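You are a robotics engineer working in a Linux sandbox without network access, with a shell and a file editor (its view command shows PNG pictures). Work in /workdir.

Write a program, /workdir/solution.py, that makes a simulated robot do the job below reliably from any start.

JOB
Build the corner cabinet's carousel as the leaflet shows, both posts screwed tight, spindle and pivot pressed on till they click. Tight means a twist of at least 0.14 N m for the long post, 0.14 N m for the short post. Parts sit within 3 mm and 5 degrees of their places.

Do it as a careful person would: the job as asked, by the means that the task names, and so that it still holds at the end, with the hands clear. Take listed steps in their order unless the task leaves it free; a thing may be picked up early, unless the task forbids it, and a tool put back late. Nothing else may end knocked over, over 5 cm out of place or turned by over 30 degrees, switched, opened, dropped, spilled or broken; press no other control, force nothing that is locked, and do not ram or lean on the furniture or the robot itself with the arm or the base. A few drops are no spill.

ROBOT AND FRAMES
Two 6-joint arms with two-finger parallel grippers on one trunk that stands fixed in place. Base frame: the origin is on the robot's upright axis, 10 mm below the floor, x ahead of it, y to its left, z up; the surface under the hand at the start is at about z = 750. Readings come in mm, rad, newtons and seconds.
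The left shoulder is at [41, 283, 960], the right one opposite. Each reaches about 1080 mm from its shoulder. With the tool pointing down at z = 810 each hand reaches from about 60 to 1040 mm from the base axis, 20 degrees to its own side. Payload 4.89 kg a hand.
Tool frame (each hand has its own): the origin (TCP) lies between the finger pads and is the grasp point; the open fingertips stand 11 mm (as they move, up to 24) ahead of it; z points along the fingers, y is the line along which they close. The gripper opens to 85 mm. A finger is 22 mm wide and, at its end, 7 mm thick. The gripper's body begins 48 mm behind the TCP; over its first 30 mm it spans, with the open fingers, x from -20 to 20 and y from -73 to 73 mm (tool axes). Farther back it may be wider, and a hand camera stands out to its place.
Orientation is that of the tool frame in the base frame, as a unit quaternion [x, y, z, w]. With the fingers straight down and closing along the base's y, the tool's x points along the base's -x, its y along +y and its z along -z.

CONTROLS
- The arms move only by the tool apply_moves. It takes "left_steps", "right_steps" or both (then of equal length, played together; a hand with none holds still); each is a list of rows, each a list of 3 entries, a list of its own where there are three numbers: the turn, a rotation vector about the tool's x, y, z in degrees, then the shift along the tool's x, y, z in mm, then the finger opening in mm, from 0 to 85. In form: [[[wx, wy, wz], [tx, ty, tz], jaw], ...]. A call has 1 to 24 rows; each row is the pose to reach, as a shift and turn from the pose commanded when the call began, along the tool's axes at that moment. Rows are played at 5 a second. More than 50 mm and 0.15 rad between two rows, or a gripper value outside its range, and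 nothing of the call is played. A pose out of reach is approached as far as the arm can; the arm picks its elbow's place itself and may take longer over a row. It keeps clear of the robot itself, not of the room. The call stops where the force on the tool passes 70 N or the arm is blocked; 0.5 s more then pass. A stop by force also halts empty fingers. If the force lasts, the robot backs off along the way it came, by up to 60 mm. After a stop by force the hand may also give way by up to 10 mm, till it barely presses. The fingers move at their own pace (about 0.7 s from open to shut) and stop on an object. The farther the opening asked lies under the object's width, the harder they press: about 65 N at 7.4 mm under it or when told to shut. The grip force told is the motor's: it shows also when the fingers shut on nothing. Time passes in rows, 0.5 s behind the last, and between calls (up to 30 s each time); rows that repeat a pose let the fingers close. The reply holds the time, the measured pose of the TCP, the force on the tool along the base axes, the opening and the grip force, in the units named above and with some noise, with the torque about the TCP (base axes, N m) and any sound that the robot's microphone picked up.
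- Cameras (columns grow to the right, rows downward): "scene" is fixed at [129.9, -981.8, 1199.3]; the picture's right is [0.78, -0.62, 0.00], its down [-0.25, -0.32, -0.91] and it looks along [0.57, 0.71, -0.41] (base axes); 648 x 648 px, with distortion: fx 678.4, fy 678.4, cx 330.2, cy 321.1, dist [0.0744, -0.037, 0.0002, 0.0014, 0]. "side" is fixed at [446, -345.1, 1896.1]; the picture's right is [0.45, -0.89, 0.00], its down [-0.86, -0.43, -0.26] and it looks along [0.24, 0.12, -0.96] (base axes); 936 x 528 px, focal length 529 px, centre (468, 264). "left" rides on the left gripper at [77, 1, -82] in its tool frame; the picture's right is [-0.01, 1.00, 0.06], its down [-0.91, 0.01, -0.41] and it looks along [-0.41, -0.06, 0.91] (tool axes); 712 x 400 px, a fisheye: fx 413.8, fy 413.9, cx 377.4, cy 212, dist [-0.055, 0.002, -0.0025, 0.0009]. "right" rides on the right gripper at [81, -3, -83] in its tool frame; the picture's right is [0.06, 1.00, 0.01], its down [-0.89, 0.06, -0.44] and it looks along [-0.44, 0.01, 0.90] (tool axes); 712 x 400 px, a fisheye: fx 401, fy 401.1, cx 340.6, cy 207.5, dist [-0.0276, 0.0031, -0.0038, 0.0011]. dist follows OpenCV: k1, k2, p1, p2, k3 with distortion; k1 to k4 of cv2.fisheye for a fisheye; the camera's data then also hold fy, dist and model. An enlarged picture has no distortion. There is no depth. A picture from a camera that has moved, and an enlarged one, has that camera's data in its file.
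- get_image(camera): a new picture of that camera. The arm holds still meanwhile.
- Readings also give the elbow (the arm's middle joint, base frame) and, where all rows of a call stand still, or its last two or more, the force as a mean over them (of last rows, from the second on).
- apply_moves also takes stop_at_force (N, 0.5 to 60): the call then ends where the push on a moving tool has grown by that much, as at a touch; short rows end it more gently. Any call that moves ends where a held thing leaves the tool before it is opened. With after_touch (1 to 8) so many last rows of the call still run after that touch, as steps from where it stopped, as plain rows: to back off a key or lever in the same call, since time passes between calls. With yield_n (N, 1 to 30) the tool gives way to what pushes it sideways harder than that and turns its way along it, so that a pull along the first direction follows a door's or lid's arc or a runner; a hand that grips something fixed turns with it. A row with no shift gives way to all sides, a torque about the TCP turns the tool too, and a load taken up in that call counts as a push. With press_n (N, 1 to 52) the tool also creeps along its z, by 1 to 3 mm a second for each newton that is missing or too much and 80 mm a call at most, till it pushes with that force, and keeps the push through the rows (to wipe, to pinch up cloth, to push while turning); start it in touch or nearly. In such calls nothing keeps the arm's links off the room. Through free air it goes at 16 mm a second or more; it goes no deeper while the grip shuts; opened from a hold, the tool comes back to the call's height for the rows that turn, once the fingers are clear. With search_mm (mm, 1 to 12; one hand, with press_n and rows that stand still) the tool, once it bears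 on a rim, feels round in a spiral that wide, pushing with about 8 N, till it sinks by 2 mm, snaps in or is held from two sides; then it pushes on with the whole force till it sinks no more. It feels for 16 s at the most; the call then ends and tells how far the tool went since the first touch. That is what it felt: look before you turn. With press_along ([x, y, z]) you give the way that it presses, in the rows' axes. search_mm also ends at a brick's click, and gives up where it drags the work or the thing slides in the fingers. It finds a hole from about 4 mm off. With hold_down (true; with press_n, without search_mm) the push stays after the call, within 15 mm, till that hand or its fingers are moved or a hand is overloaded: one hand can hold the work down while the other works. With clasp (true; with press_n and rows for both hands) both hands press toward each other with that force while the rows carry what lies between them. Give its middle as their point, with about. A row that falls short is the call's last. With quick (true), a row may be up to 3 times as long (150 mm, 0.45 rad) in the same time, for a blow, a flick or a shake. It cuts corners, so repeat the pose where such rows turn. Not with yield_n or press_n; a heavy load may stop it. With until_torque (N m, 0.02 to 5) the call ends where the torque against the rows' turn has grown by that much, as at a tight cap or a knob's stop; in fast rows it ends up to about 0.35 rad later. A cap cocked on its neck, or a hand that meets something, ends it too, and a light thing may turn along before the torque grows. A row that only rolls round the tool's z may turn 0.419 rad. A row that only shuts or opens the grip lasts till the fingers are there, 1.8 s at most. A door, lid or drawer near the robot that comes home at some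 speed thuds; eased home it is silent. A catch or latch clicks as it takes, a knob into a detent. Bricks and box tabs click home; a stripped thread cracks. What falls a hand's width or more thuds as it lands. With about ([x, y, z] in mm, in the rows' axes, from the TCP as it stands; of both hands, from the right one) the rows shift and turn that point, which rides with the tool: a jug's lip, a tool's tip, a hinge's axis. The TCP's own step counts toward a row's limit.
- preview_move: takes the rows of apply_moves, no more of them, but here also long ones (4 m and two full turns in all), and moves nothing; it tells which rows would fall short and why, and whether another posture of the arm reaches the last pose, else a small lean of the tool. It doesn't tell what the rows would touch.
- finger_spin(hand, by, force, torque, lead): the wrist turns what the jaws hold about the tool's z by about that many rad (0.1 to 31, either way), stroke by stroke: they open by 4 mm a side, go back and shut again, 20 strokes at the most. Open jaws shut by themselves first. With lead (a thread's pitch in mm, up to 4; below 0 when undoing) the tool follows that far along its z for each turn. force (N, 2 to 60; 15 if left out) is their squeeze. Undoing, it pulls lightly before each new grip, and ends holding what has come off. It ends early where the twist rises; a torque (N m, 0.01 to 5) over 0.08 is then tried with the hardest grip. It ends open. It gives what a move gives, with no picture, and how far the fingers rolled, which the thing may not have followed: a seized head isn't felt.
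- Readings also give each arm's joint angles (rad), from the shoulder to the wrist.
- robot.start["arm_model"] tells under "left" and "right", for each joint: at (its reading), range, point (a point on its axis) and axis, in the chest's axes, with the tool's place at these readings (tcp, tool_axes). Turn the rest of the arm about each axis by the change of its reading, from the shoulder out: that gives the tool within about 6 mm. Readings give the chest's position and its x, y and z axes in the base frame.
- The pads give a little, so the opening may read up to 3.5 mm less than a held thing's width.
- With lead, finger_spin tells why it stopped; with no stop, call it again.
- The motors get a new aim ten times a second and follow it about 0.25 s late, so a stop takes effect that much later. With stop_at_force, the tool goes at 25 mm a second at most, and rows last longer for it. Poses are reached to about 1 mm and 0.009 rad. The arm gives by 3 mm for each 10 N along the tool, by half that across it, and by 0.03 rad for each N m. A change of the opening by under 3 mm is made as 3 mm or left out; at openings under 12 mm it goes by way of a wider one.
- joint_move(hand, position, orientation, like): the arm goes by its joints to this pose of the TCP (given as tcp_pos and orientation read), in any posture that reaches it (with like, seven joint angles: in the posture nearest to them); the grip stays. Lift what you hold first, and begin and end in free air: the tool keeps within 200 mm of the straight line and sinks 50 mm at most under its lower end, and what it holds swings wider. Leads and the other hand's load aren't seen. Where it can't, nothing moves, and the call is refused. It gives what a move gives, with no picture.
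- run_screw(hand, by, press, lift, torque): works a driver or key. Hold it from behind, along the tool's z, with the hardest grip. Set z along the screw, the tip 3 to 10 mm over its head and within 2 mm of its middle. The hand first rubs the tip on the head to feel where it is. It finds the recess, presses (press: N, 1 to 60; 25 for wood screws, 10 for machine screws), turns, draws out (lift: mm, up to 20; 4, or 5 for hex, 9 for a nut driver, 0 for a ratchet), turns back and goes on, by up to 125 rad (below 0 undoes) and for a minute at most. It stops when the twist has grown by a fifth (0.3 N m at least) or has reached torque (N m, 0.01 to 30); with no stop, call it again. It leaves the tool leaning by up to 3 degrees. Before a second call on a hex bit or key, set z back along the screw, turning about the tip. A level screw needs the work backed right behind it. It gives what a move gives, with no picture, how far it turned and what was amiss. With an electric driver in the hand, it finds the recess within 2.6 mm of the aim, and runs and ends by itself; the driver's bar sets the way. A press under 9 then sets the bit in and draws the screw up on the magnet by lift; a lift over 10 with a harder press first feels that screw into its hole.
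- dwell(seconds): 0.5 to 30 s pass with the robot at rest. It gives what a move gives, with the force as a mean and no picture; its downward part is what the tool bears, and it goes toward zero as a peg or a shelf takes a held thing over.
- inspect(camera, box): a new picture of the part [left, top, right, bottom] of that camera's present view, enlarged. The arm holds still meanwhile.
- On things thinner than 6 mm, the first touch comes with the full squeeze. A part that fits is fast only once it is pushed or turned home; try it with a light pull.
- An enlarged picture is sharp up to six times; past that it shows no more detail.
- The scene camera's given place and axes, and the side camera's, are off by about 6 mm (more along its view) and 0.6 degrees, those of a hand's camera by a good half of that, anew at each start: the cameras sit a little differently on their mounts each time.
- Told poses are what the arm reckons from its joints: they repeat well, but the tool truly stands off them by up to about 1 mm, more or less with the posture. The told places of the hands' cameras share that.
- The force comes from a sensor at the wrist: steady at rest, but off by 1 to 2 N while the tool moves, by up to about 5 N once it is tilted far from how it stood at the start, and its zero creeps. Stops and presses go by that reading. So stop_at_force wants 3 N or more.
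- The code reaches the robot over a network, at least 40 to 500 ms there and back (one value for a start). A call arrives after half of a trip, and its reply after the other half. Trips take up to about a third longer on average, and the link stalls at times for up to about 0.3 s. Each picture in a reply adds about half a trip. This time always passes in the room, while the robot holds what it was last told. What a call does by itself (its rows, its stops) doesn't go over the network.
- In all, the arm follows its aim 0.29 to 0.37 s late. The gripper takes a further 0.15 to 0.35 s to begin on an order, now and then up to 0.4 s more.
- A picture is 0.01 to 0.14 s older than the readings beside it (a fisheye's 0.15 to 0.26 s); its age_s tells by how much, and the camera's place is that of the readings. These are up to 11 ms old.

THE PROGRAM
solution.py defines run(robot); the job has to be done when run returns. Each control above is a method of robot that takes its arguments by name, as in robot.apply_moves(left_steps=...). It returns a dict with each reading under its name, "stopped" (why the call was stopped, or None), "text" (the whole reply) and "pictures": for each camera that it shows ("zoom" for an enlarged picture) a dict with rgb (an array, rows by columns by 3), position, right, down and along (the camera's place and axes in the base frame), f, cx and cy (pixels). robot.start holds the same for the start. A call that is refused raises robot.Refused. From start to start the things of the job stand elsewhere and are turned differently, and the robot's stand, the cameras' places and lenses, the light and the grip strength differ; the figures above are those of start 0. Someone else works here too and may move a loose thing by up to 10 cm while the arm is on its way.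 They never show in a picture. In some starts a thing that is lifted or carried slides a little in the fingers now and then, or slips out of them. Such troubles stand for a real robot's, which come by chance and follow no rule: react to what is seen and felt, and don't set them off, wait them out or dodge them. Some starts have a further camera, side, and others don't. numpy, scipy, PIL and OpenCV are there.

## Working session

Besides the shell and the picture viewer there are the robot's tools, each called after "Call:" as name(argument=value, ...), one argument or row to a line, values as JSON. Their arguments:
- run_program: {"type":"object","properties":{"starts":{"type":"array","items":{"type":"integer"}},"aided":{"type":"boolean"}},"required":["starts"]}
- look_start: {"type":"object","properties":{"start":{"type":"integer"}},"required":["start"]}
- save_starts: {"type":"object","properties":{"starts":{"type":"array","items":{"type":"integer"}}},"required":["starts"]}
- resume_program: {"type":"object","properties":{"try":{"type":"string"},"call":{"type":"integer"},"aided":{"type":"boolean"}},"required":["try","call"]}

Start 0 reads:
t: 0.0
left_tcp_pos: [554.3, 215.0, 1082.2]
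left_orientation: [0.001, 1.0, -0.001, 0.001]
left_force: [0.0, 0.0, 0.0]
left_ft_torque: [0.0, 0.0, 0.0]
left_opening: 85.3
left_grip_force: 0.0
left_joint angles: [0.138, 0.07, 0.0, 1.653, 1.726, 1.569, 0.136]
left_elbow: [88.9, 409.0, 1383.9]
right_tcp_pos: [531.6, -178.9, 1081.9]
right_orientation: [0.001, 1.0, 0.0, -0.001]
right_force: [0.0, 0.0, 0.0]
right_ft_torque: [0.0, 0.0, 0.0]
right_opening: 85.3
right_grip_force: 0.1
right_joint angles: [0.218, 0.059, 0.0, 1.665, 1.724, 1.571, 0.218]
right_elbow: [83.0, -407.9, 1383.9]
chest position: [-0.1, -0.2, 960.2]
chest axes: [[1.0, -0.0004, 0.0], [0.0004, 1.0, 0.0], [0.0, 0.0, 1.0]]
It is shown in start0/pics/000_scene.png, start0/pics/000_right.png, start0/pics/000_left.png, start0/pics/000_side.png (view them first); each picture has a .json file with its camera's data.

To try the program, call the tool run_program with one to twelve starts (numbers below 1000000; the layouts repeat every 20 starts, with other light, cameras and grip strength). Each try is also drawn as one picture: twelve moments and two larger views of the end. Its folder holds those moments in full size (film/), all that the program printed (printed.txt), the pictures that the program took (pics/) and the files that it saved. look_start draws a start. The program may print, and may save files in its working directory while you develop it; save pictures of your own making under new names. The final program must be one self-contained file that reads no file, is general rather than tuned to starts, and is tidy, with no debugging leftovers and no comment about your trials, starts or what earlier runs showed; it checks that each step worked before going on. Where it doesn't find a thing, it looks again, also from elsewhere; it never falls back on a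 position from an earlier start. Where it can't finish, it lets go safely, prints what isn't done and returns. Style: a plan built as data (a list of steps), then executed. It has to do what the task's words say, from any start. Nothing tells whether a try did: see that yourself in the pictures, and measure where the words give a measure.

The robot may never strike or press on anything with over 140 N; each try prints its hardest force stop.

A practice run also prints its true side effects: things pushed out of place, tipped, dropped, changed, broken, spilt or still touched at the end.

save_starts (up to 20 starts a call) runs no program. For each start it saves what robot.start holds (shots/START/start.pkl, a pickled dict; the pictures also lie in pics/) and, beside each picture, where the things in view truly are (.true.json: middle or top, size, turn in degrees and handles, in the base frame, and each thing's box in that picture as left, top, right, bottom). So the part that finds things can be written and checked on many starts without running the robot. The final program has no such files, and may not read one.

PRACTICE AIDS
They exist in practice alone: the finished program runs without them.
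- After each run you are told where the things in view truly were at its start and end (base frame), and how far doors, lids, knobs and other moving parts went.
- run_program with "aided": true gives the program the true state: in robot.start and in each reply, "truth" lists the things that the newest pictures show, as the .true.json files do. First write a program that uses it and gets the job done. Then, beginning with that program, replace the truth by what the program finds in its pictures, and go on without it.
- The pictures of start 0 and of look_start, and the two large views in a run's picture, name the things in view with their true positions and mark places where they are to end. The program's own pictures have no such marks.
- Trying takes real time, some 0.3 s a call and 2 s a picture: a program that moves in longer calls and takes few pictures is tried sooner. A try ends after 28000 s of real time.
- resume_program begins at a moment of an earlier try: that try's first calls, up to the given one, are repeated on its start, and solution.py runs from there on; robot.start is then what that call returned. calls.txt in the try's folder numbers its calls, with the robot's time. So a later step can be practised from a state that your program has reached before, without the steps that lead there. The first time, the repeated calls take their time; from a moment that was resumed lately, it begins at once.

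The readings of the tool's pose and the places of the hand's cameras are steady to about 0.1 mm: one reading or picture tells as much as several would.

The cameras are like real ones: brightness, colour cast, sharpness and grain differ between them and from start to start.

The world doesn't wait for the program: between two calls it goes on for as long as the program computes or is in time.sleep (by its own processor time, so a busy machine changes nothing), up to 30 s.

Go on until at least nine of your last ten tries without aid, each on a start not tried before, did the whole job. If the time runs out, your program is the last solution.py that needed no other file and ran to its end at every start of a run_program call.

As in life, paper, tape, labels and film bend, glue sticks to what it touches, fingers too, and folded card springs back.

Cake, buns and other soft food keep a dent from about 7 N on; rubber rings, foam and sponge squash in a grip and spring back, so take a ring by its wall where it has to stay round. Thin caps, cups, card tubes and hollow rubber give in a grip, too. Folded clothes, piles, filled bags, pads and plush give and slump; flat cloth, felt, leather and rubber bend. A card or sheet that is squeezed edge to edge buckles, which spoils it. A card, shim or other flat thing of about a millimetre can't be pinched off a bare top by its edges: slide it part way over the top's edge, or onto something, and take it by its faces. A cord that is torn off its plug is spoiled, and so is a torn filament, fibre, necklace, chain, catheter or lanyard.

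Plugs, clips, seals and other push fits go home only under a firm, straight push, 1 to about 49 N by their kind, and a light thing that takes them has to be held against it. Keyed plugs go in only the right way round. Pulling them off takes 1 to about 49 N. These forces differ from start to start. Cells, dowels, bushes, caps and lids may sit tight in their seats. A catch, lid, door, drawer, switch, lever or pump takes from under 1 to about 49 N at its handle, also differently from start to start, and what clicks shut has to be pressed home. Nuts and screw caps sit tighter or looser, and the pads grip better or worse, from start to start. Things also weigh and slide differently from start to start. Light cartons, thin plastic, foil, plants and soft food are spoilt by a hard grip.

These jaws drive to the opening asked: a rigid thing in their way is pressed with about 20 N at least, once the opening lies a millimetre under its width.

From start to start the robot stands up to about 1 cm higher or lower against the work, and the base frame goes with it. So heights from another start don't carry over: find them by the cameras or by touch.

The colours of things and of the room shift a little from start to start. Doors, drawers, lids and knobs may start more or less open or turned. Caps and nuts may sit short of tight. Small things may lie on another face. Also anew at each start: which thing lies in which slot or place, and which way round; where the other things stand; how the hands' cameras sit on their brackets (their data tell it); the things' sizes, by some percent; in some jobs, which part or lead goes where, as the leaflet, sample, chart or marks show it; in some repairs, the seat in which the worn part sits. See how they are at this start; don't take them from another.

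```bash
cd /workdir; ls -laR . | head -60; cat start0/pics/*.json
```

```text
.:
total 16
drwxr-xr-x  4 agent agent 4096 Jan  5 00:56 .
drwxr-xr-x 22 root  root  4096 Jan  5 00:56 ..
drwxr-xr-x  2 agent agent 4096 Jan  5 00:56 pics
drwxr-xr-x  3 agent agent 4096 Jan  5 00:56 start0

./pics:
total 8
drwxr-xr-x 2 agent agent 4096 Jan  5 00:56 .
drwxr-xr-x 4 agent agent 4096 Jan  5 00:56 ..

./start0:
total 12
drwxr-xr-x 3 agent agent 4096 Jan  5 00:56 .
drwxr-xr-x 4 agent agent 4096 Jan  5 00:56 ..
drwxr-xr-x 2 agent agent 4096 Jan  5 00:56 pics

./start0/pics:
total 2176
drwxr-xr-x 2 agent agent   4096 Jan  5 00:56 .
drwxr-xr-x 3 agent agent   4096 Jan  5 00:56 ..
-rw-r--r-- 1 agent agent    272 Jan  1  1970 000_left.json
-rw-r--r-- 1 agent agent 364271 Jan  1  1970 000_left.png
-rw-r--r-- 1 agent agent    275 Jan  1  1970 000_right.json
-rw-r--r-- 1 agent agent 389508 Jan  1  1970 000_right.png
-rw-r--r-- 1 agent agent    273 Jan  1  1970 000_scene.json
-rw-r--r-- 1 agent agent 585644 Jan  1  1970 000_scene.png
-rw-r--r-- 1 agent agent    197 Jan  1  1970 000_side.json
-rw-r--r-- 1 agent agent 857941 Jan  1  1970 000_side.png
{"position": [477.1, 217.8, 1163.1], "right": [0.0148, 0.9983, -0.0564], "down": [0.9136, 0.0094, 0.4065], "along": [0.4064, -0.0575, -0.9119], "f": 413.8, "cx": 377.4, "cy": 212.0, "fy": 413.9, "dist": [-0.055, 0.002, -0.0025, 0.0009], "model": "fisheye", "age_s": 0.229}{"position": [451.1, -181.1, 1165.3], "right": [-0.0581, 0.9982, -0.0138], "down": [0.8958, 0.0582, 0.4408], "along": [0.4408, 0.0132, -0.8975], "f": 401.0, "cx": 340.6, "cy": 207.5, "fy": 401.1, "dist": [-0.0276, 0.0031, -0.0038, 0.0011], "model": "fisheye", "age_s": 0.185}{"position": [129.9, -981.8, 1199.3], "right": [0.7816, -0.6238, 0.0], "down": [-0.2531, -0.3171, -0.914], "along":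 [0.5702, 0.7143, -0.4057], "f": 678.4, "cx": 330.2, "cy": 321.1, "fy": 678.4, "dist": [0.0744, -0.037, 0.0002, 0.0014, 0], "model": "radial", "age_s": 0.032}{"position": [446.0, -345.1, 1896.1], "right": [0.4468, -0.8946, 0.0], "down": [-0.8632, -0.4311, -0.2628], "along": [0.2351, 0.1174, -0.9648], "f": 529.2, "cx": 468.0, "cy": 264.0, "age_s": 0.041}
```

View /workdir/start0/pics/000_scene.png

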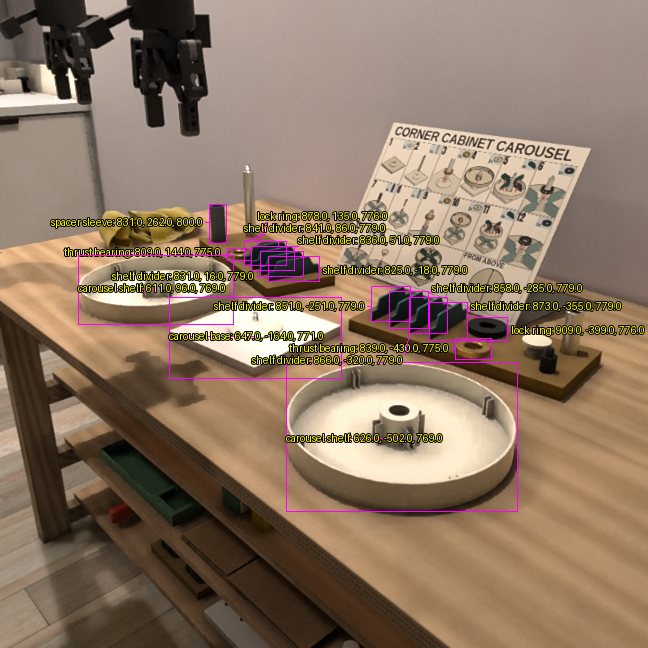

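View /workdir/start0/pics/000_right.png

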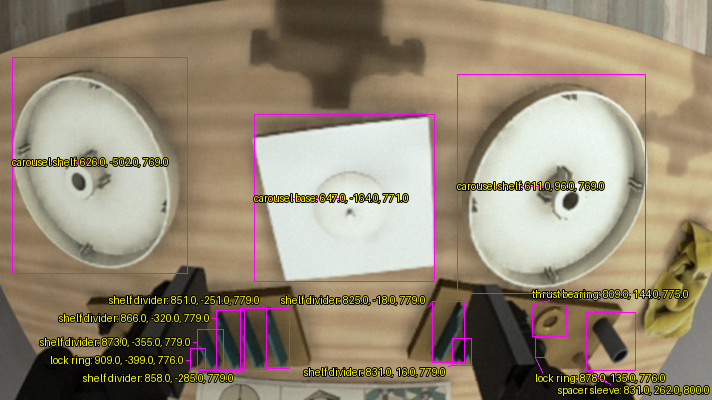

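View /workdir/start0/pics/000_left.png

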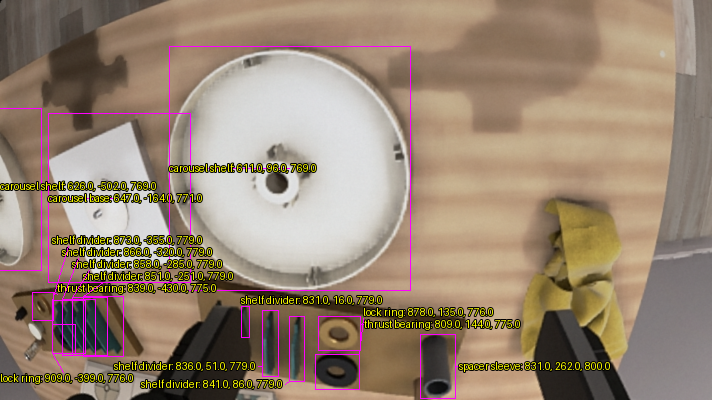

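View /workdir/start0/pics/000_side.png

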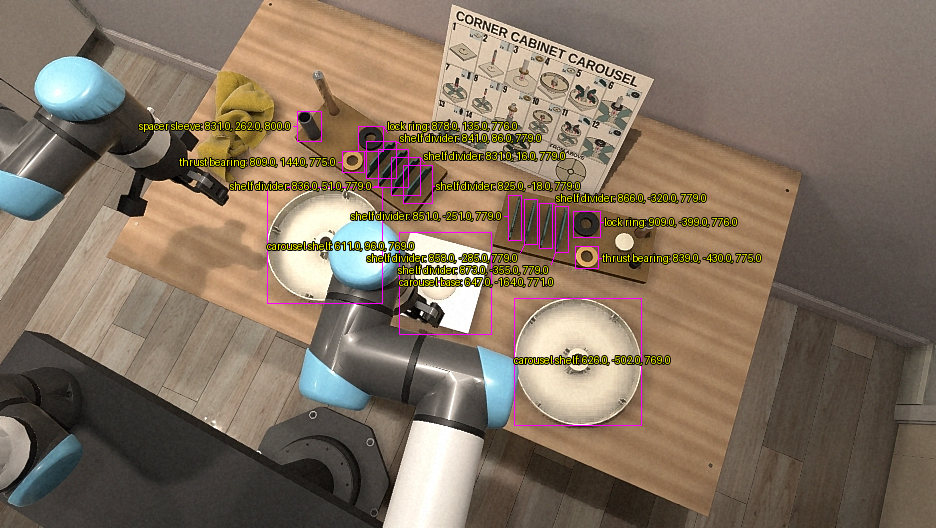

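Call:
save_starts(
  starts=[0,1,2,3,4,5,6,7,8,9,10,11,12,13,14,15,16,17,18,19],
)

```text
shots/0: start.pkl, pics/000_scene.true.json, pics/000_right.true.json, pics/000_left.true.json, pics/000_side.true.json
shots/1: start.pkl, pics/000_scene.true.json, pics/000_right.true.json, pics/000_left.true.json, pics/000_side.true.json
shots/2: start.pkl, pics/000_scene.true.json, pics/000_right.true.json, pics/000_left.true.json, pics/000_side.true.json
shots/3: start.pkl, pics/000_scene.true.json, pics/000_right.true.json, pics/000_left.true.json, pics/000_side.true.json
shots/4: start.pkl, pics/000_scene.true.json, pics/000_right.true.json, pics/000_left.true.json, pics/000_side.true.json
shots/5: start.pkl, pics/000_scene.true.json, pics/000_right.true.json, pics/000_left.true.json, pics/000_side.true.json
shots/6: start.pkl, pics/000_scene.true.json, pics/000_right.true.json, pics/000_left.true.json, pics/000_side.true.json
shots/7: start.pkl, pics/000_scene.true.json, pics/000_right.true.json, pics/000_left.true.json, pics/000_side.true.json
shots/8: start.pkl, pics/000_scene.true.json, pics/000_right.true.json, pics/000_left.true.json, pics/000_side.true.json
shots/9: start.pkl, pics/000_scene.true.json, pics/000_right.true.json, pics/000_left.true.json, pics/000_side.true.json
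shots/10: start.pkl, pics/000_scene.true.json, pics/000_right.true.json, pics/000_left.true.json, pics/000_side.true.json
shots/11: start.pkl, pics/000_scene.true.json, pics/000_right.true.json, pics/000_left.true.json, pics/000_side.true.json
shots/12: start.pkl, pics/000_scene.true.json, pics/000_right.true.json, pics/000_left.true.json, pics/000_side.true.json
shots/13: start.pkl, pics/000_scene.true.json, pics/000_right.true.json, pics/000_left.true.json, pics/000_side.true.json
shots/14: start.pkl, pics/000_scene.true.json, pics/000_right.true.json, pics/000_left.true.json, pics/000_side.true.json
shots/15: start.pkl, pics/000_scene.true.json, pics/000_right.true.json, pics/000_left.true.json, pics/000_side.true.json
shots/16: start.pkl, pics/000_scene.true.json, pics/000_right.true.json, pics/000_left.true.json, pics/000_side.true.json
shots/17: start.pkl, pics/000_scene.true.json, pics/000_right.true.json, pics/000_left.true.json, pics/000_side.true.json
shots/18: start.pkl, pics/000_scene.true.json, pics/000_right.true.json, pics/000_left.true.json, pics/000_side.true.json
shots/19: start.pkl, pics/000_scene.true.json, pics/000_right.true.json, pics/000_left.true.json, pics/000_side.true.json
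```

```bash
cd /workdir; nproc; free -g; python3 -c "import cv2,scipy,numpy,sys;print(cv2.__version__,scipy.__version__,numpy.__version__,sys.version)"; pip list 2>/dev/null; ls -R shots/0; cat shots/0/pics/*side.true.json
```

```text
2
               total        used        free      shared  buff/cache   available
Mem:               3           0           3           0           0           3
Swap:              0           0           0
4.12.0 1.16.1 2.3.5 3.13.15 (main, Aug  5 2026, 12:25:43) [GCC 15.3.0]
shots/0:
pics
start.pkl

shots/0/pics:
000_left.json
000_left.png
000_left.true.json
000_right.json
000_right.png
000_right.true.json
000_scene.json
000_scene.png
000_scene.true.json
000_side.json
000_side.png
000_side.true.json
{"time_s": 0.0, "things": [{"name": "carousel base", "centre": [647.0, -164.0, 771.0], "size": [186.0, 186.0, 43.0], "yaw": 101.0, "tilt": 0, "foot_top_z": [750.0, 793.0], "box": [399, 232, 491, 334]}, {"name": "thrust bearing", "centre": [809.0, 144.0, 775.0], "size": [48.0, 48.0, 9.0], "yaw": 42.0, "tilt": 0, "foot_top_z": [770.0, 780.0], "box": [342, 151, 364, 172]}, {"name": "carousel shelf", "centre": [611.0, 96.0, 769.0], "size": [261.0, 261.0, 37.0], "yaw": -79.0, "tilt": 0, "foot_top_z": [750.0, 787.0], "box": [267, 187, 382, 303]}, {"name": "shelf divider", "centre": [825.0, -18.0, 779.0], "size": [103.0, 4.0, 50.0], "yaw": 171.0, "tilt": 0, "foot_top_z": [754.0, 804.0], "box": [403, 165, 432, 203]}, {"name": "shelf divider", "centre": [831.0, 16.0, 779.0], "size": [103.0, 4.0, 50.0], "yaw": 171.0, "tilt": 0, "foot_top_z": [754.0, 804.0], "box": [391, 157, 420, 195]}, {"name": "shelf divider", "centre": [836.0, 51.0, 779.0], "size": [103.0, 4.0, 50.0], "yaw": 171.0, "tilt": 0, "foot_top_z": [754.0, 804.0], "box": [378, 149, 408, 187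]}, {"name": "shelf divider", "centre": [841.0, 86.0, 779.0], "size": [103.0, 4.0, 50.0], "yaw": 171.0, "tilt": 0, "foot_top_z": [754.0, 804.0], "box": [366, 141, 396, 178]}, {"name": "lock ring", "centre": [878.0, 135.0, 776.0], "size": [58.0, 58.0, 11.0], "yaw": 173.0, "tilt": 0, "foot_top_z": [770.0, 782.0], "box": [358, 126, 383, 151]}, {"name": "spacer sleeve", "centre": [831.0, 262.0, 800.0], "size": [32.0, 32.0, 93.0], "yaw": 54.0, "tilt": 0, "foot_top_z": [754.0, 847.0], "box": [297, 111, 321, 141]}, {"name": "thrust bearing", "centre": [839.0, -430.0, 775.0], "size": [48.0, 48.0, 9.0], "yaw": 7.0, "tilt": 0, "foot_top_z": [770.0, 780.0], "box": [575, 246, 598, 268]}, {"name": "carousel shelf", "centre": [626.0, -502.0, 769.0], "size": [261.0, 261.0, 37.0], "yaw": -17.0, "tilt": 0, "foot_top_z": [750.0, 787.0], "box": [514, 298, 641, 425]}, {"name": "shelf divider", "centre": [851.0, -251.0, 779.0], "size": [103.0, 4.0, 50.0], "yaw": -168.0, "tilt": 0, "foot_top_z": [754.0, 804.0], "box": [508, 195, 521, 240]}, {"name": "shelf divider", "centre": [858.0, -285.0, 779.0], "size": [103.0, 4.0, 50.0], "yaw": -168.0, "tilt": 0, "foot_top_z": [754.0, 804.0], "box": [524, 199, 537, 244]}, {"name": "shelf divider", "centre": [866.0, -320.0, 779.0], "size": [103.0, 4.0, 50.0], "yaw": -168.0, "tilt": 0, "foot_top_z": [754.0, 804.0], "box": [539, 203, 552, 248]}, {"name": "shelf divider", "centre": [873.0, -355.0, 779.0], "size": [103.0, 4.0, 50.0], "yaw": -168.0, "tilt": 0, "foot_top_z": [754.0, 804.0], "box": [555, 206, 568, 252]}, {"name": "lock ring", "centre": [909.0, -399.0, 776.0], "size": [58.0, 58.0, 11.0], "yaw": 111.0, "tilt": 0, "foot_top_z": [770.0, 782.0], "box": [573, 211, 600, 237]}]}
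```

```bash
cd /workdir; cat > show_truth.py <<'E'
import json,glob,sys,pickle
for s in map(int,sys.argv[1:]):
    seen={}
    for f in glob.glob(f'shots/{s}/pics/*.true.json'):
        for t in json.load(open(f))['things']:
            seen[(t['name'],tuple(t.get('centre',[]))) ]=t
    print('start',s)
    for k in sorted(seen):
        t=dict(seen[k]); t.pop('box')
        print('  ',*t.values())
E
python3 show_truth.py 0 1 2; python3 -c "
import pickle
d=pickle.load(open('shots/0/start.pkl','rb'))
for k,v in d.items():
    if k!='pictures': print(k,v)
print({k:{a:(b if a!='rgb' else b.shape) for a,b in v.items()} for k,v in d['pictures'].items()})
"
```

```text
start 0
   carousel base [647.0, -164.0, 771.0] [186.0, 186.0, 43.0] 101.0 0 [750.0, 793.0]
   carousel shelf [611.0, 96.0, 769.0] [261.0, 261.0, 37.0] -79.0 0 [750.0, 787.0]
   carousel shelf [626.0, -502.0, 769.0] [261.0, 261.0, 37.0] -17.0 0 [750.0, 787.0]
   lock ring [878.0, 135.0, 776.0] [58.0, 58.0, 11.0] 173.0 0 [770.0, 782.0]
   lock ring [909.0, -399.0, 776.0] [58.0, 58.0, 11.0] 111.0 0 [770.0, 782.0]
stopped None
text t: 0.0
left_tcp_pos: [554.3, 215.0, 1082.2]
left_orientation: [0.001, 1.0, -0.001, 0.001]
left_force: [0.0, 0.0, 0.0]
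left_ft_torque: [0.0, 0.0, 0.0]
left_opening: 85.3
left_grip_force: 0.0
left_joint angles: [0.138, 0.07, 0.0, 1.653, 1.726, 1.569, 0.136]
left_elbow: [88.9, 409.0, 1383.9]
right_tcp_pos: [531.6, -178.9, 1081.9]
right_orientation: [0.001, 1.0, 0.0, -0.001]
right_force: [0.0, 0.0, 0.0]
right_ft_torque: [0.0, 0.0, 0.0]
right_opening: 85.3
right_grip_force: 0.1
right_joint angles: [0.218, 0.059, 0.0, 1.665, 1.724, 1.571, 0.218]
right_elbow: [83.0, -407.9, 1383.9]
chest position: [-0.1, -0.2, 960.2]
chest axes: [[1.0, -0.0004, 0.0], [0.0004, 1.0, 0.0], [0.0, 0.0, 1.0]]
t 0.0
left_tcp_pos [554.3, 215.0, 1082.2]
left_orientation [0.001, 1.0, -0.001, 0.001]
left_force [0.0, 0.0, 0.0]
left_ft_torque [0.0, 0.0, 0.0]
left_opening 85.3
left_grip_force 0.0
left_joint angles [0.138, 0.07, 0.0, 1.653, 1.726, 1.569, 0.136]
left_elbow [88.9, 409.0, 1383.9]
right_tcp_pos [531.6, -178.9, 1081.9]
right_orientation [0.001, 1.0, 0.0, -0.001]
right_force [0.0, 0.0, 0.0]
right_ft_torque [0.0, 0.0, 0.0]
right_opening 85.3
right_grip_force 0.1
right_joint angles [0.218, 0.059, 0.0, 1.665, 1.724, 1.571, 0.218]
right_elbow [83.0, -407.9, 1383.9]
chest position [-0.1, -0.2, 960.2]
chest axes [[1.0, -0.0004, 0.0], [0.0004, 1.0, 0.0], [0.0, 0.0, 1.0]]
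arm_model {'left': {'at': [0.13875, 0.07069, 0.0, 1.65335, 1.72526, 1.56957, 0.13666], 'range': [[-2.96706, 2.96706], [-1.65806, 1.95477], [0.0, 0.0], [0.03491, 2.86234], [-1.15192, 4.76475], [-2.96706, 2.96706], [-3.05433, 3.05433]], 'point': [[60.0, 420.0, 0.0], [40.9, 283.3, 0.0], [40.9, 283.3, 0.0], [88.8, 408.9, 423.9], [472.4, 355.3, 364.1], [454.9, 229.6, 364.1], [554.0, 215.6, 264.2]], 'axis': [[0.0, 0.0, -1.0], [0.1383, 0.9904, 0.0], [0.0, 0.0, 0.0], [0.1383, 0.9904, 0.0], [-0.1383, -0.9904, 0.0], [0.9904, -0.1383, 0.0012], [-0.0011, 0.0013, 1.0]], 'slides': [False, False, False, False, False, False, False], 'tcp': [554.2, 215.4, 122.2], 'tool_axes': [[-1.0, 0.002, -0.0011], [0.002, 1.0, -0.0013], [0.0011, -0.0013, -1.0]]}, 'right': {'at': [0.21747, 0.06004, 0.0, 1.66487, 1.72386, 1.57097, 0.21852], 'range': [[-2.96706, 2.96706], [-1.65806, 1.95477], [0.0, 0.0], [0.03491, 2.86234], [-1.15192, 4.76475], [-2.96706, 2.96706], [-3.05433, 3.05433]], 'point': [[60.0, -420.0, 0.0], [30.2, -285.3, 0.0], [30.2, -285.3, 0.0], [83.4, -407.7, 424.2], [461.6, -324.1, 364.0], [434.2, -200.1, 364.0], [531.8, -178.6, 263.9]], 'axis': [[0.0, 0.0, 1.0], [-0.2157, 0.9765, 0.0], [0.0, 0.0, 0.0], [-0.2157, 0.9765, 0.0], [0.2157, -0.9765, 0.0], [-0.9765, -0.2157, 0.0012], [-0.0011, -0.0005, -1.0]], 'slides': [False, False, False, False, False, False, False], 'tcp': [531.6, -178.6, 121.9], 'tool_axes': [[-1.0, 0.0011, 0.0011], [0.0011, 1.0, -0.0005], [-0.0011, -0.0005, -1.0]]}}
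{'scene': {'position': array([ 129.9, -981.8, 1199.3]), 'right': array([ 0.7816, -0.6238,  0.    ]), 'down': array([-0.2531, -0.3171, -0.914 ]), 'along': array([ 0.5702,  0.7143, -0.4057]), 'f': 678.4, 'cx': 330.2, 'cy': 321.1, 'fy': 678.4, 'dist': array([ 0.0744, -0.037 ,  0.0002,  0.0014,  0.    ]), 'model': 'radial', 'age_s': 0.032, 'rgb': (648, 648, 3)}, 'right': {'position': array([ 451.1, -181.1, 1165.3]), 'right': array([-0.0581,  0.9982, -0.0138]), 'down': array([0.8958, 0.0582, 0.4408]), 'along': array([ 0.4408,  0.0132, -0.8975]), 'f': 401.0, 'cx': 340.6, 'cy': 207.5, 'fy': 401.1, 'dist': array([-0.0276,  0.0031, -0.0038,  0.0011]), 'model': 'fisheye', 'age_s': 0.185, 'rgb': (400, 712, 3)}, 'left': {'position': array([ 477.1,  217.8, 1163.1]), 'right': array([ 0.0148,  0.9983, -0.0564]), 'down': array([0.9136, 0.0094, 0.4065]), 'along': array([ 0.4064, -0.0575, -0.9119]), 'f': 413.8, 'cx': 377.4, 'cy': 212.0, 'fy': 413.9, 'dist': array([-0.055 ,  0.002 , -0.0025,  0.0009]), 'model': 'fisheye', 'age_s': 0.229, 'rgb': (400, 712, 3)}, 'side': {'position': array([ 446. , -345.1, 1896.1]), 'right': array([ 0.4468, -0.8946,  0.    ]), 'down': array([-0.8632, -0.4311, -0.2628]), 'along': array([ 0.2351,  0.1174, -0.9648]), 'f': 529.2, 'cx': 468.0, 'cy': 264.0, 'age_s': 0.041, 'rgb': (528, 936, 3)}}Traceback (most recent call last):
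  File "/workdir/show_truth.py", line 9, in <module>
    t=dict(seen[k]); t.pop('box')
                     ~~~~~^^^^^^^
KeyError: 'box'
```

```bash
cd /workdir; python3 -c "
from PIL import Image
for j in range(2):
  M=Image.new('RGB',(1800,1600))
  for i in range(10):
    im=Image.open(f'shots/{i+10*j}/pics/000_side.png'); print(im.size)
    im=im.resize((600,int(600*im.size[1]/im.size[0])))
    M.paste(im,((i%3)*600,(i//3)*400))
  M.save(f'pics/side{j}.png')
"; ls shots/*/pics/000_side.png | wc -l
```

```text
(936, 528)
(936, 528)
(936, 528)
(936, 528)
(936, 528)
(936, 528)
(936, 528)
(936, 528)
(936, 528)
(936, 528)
(936, 528)
(936, 528)
(936, 528)
(936, 528)
(936, 528)
(936, 528)
(936, 528)
(936, 528)
(936, 528)
(936, 528)
20
```

```bash
cd /workdir; sed -i "s/t.pop('box')/t.pop('box',0)/; s/print('  ',\*t.values())/print('  ',t if 'size' not in t else ' '.join(map(str,t.values())))/" show_truth.py; python3 show_truth.py 0 1 2
```

```text
start 0
   carousel base [647.0, -164.0, 771.0] [186.0, 186.0, 43.0] 101.0 0 [750.0, 793.0]
   carousel shelf [611.0, 96.0, 769.0] [261.0, 261.0, 37.0] -79.0 0 [750.0, 787.0]
   carousel shelf [626.0, -502.0, 769.0] [261.0, 261.0, 37.0] -17.0 0 [750.0, 787.0]
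   lock ring [878.0, 135.0, 776.0] [58.0, 58.0, 11.0] 173.0 0 [770.0, 782.0]
   lock ring [909.0, -399.0, 776.0] [58.0, 58.0, 11.0] 111.0 0 [770.0, 782.0]
   shelf divider [825.0, -18.0, 779.0] [103.0, 4.0, 50.0] 171.0 0 [754.0, 804.0]
   shelf divider [831.0, 16.0, 779.0] [103.0, 4.0, 50.0] 171.0 0 [754.0, 804.0]
   shelf divider [836.0, 51.0, 779.0] [103.0, 4.0, 50.0] 171.0 0 [754.0, 804.0]
   shelf divider [841.0, 86.0, 779.0] [103.0, 4.0, 50.0] 171.0 0 [754.0, 804.0]
   shelf divider [851.0, -251.0, 779.0] [103.0, 4.0, 50.0] -168.0 0 [754.0, 804.0]
   shelf divider [858.0, -285.0, 779.0] [103.0, 4.0, 50.0] -168.0 0 [754.0, 804.0]
   shelf divider [866.0, -320.0, 779.0] [103.0, 4.0, 50.0] -168.0 0 [754.0, 804.0]
   shelf divider [873.0, -355.0, 779.0] [103.0, 4.0, 50.0] -168.0 0 [754.0, 804.0]
   spacer sleeve [831.0, 262.0, 800.0] [32.0, 32.0, 93.0] 54.0 0 [754.0, 847.0]
   thrust bearing [809.0, 144.0, 775.0] [48.0, 48.0, 9.0] 42.0 0 [770.0, 780.0]
   thrust bearing [839.0, -430.0, 775.0] [48.0, 48.0, 9.0] 7.0 0 [770.0, 780.0]
start 1
   carousel base [578.0, -119.0, 755.0] [197.0, 197.0, 45.0] -56.0 0 [732.0, 777.0]
   carousel shelf [531.0, 187.0, 752.0] [276.0, 276.0, 39.0] 85.0 0 [732.0, 771.0]
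   carousel shelf [645.0, -399.0, 752.0] [276.0, 276.0, 39.0] -62.0 0 [732.0, 771.0]
   lock ring [886.0, 219.0, 760.0] [61.0, 61.0, 12.0] -110.0 0 [754.0, 765.0]
   lock ring [982.0, -290.0, 760.0] [61.0, 61.0, 12.0] -3.0 0 [754.0, 765.0]
   shelf divider [838.0, 166.0, 762.0] [109.0, 4.0, 53.0] -172.0 0 [736.0, 789.0]
   shelf divider [843.0, 129.0, 762.0] [109.0, 4.0, 53.0] -172.0 0 [736.0, 789.0]
   shelf divider [849.0, 92.0, 762.0] [109.0, 4.0, 53.0] -172.0 0 [736.0, 789.0]
   shelf divider [854.0, 55.0, 762.0] [109.0, 4.0, 53.0] -172.0 0 [736.0, 789.0]
   shelf divider [900.0, -126.0, 762.0] [109.0, 4.0, 53.0] -170.0 0 [736.0, 789.0]
   shelf divider [907.0, -163.0, 762.0] [109.0, 4.0, 53.0] -170.0 0 [736.0, 789.0]
   shelf divider [914.0, -200.0, 762.0] [109.0, 4.0, 53.0] -170.0 0 [736.0, 789.0]
   shelf divider [920.0, -236.0, 762.0] [109.0, 4.0, 53.0] -170.0 0 [736.0, 789.0]
   spacer sleeve [717.0, 198.0, 781.0] [33.0, 33.0, 98.0] -104.0 0 [732.0, 830.0]
   thrust bearing [794.0, 214.0, 759.0] [51.0, 51.0, 10.0] -138.0 0 [754.0, 763.0]
   thrust bearing [898.0, -301.0, 759.0] [51.0, 51.0, 10.0] 179.0 0 [754.0, 763.0]
start 2
   carousel base [581.0, -82.0, 760.0] [195.0, 195.0, 45.0] 102.0 0 [738.0, 783.0]
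   carousel shelf [473.0, 191.0, 757.0] [273.0, 273.0, 39.0] 169.0 0 [738.0, 777.0]
   carousel shelf [592.0, -356.0, 757.0] [273.0, 273.0, 39.0] -153.0 0 [738.0, 777.0]
   lock ring [727.0, 245.0, 765.0] [61.0, 61.0, 12.0] 78.0 0 [759.0, 771.0]
   lock ring [903.0, -262.0, 765.0] [61.0, 61.0, 12.0] -148.0 0 [759.0, 771.0]
   shelf divider [742.0, 167.0, 768.0] [108.0, 4.0, 53.0] -154.0 0 [742.0, 795.0]
   shelf divider [758.0, 134.0, 768.0] [108.0, 4.0, 53.0] -154.0 0 [742.0, 795.0]
   shelf divider [775.0, 101.0, 768.0] [108.0, 4.0, 53.0] -154.0 0 [742.0, 795.0]
   shelf divider [791.0, 68.0, 768.0] [108.0, 4.0, 53.0] -154.0 0 [742.0, 795.0]
   shelf divider [828.0, -115.0, 768.0] [108.0, 4.0, 53.0] -168.0 0 [742.0, 795.0]
   shelf divider [836.0, -151.0, 768.0] [108.0, 4.0, 53.0] -168.0 0 [742.0, 795.0]
   shelf divider [843.0, -187.0, 768.0] [108.0, 4.0, 53.0] -168.0 0 [742.0, 795.0]
   shelf divider [851.0, -224.0, 768.0] [108.0, 4.0, 53.0] -168.0 0 [742.0, 795.0]
   spacer sleeve [627.0, 311.0, 791.0] [33.0, 33.0, 98.0] -35.0 0 [742.0, 839.0]
   thrust bearing [669.0, 197.0, 764.0] [51.0, 51.0, 10.0] -41.0 0 [759.0, 769.0]
   thrust bearing [822.0, -310.0, 764.0] [51.0, 51.0, 10.0] 159.0 0 [759.0, 769.0]
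```

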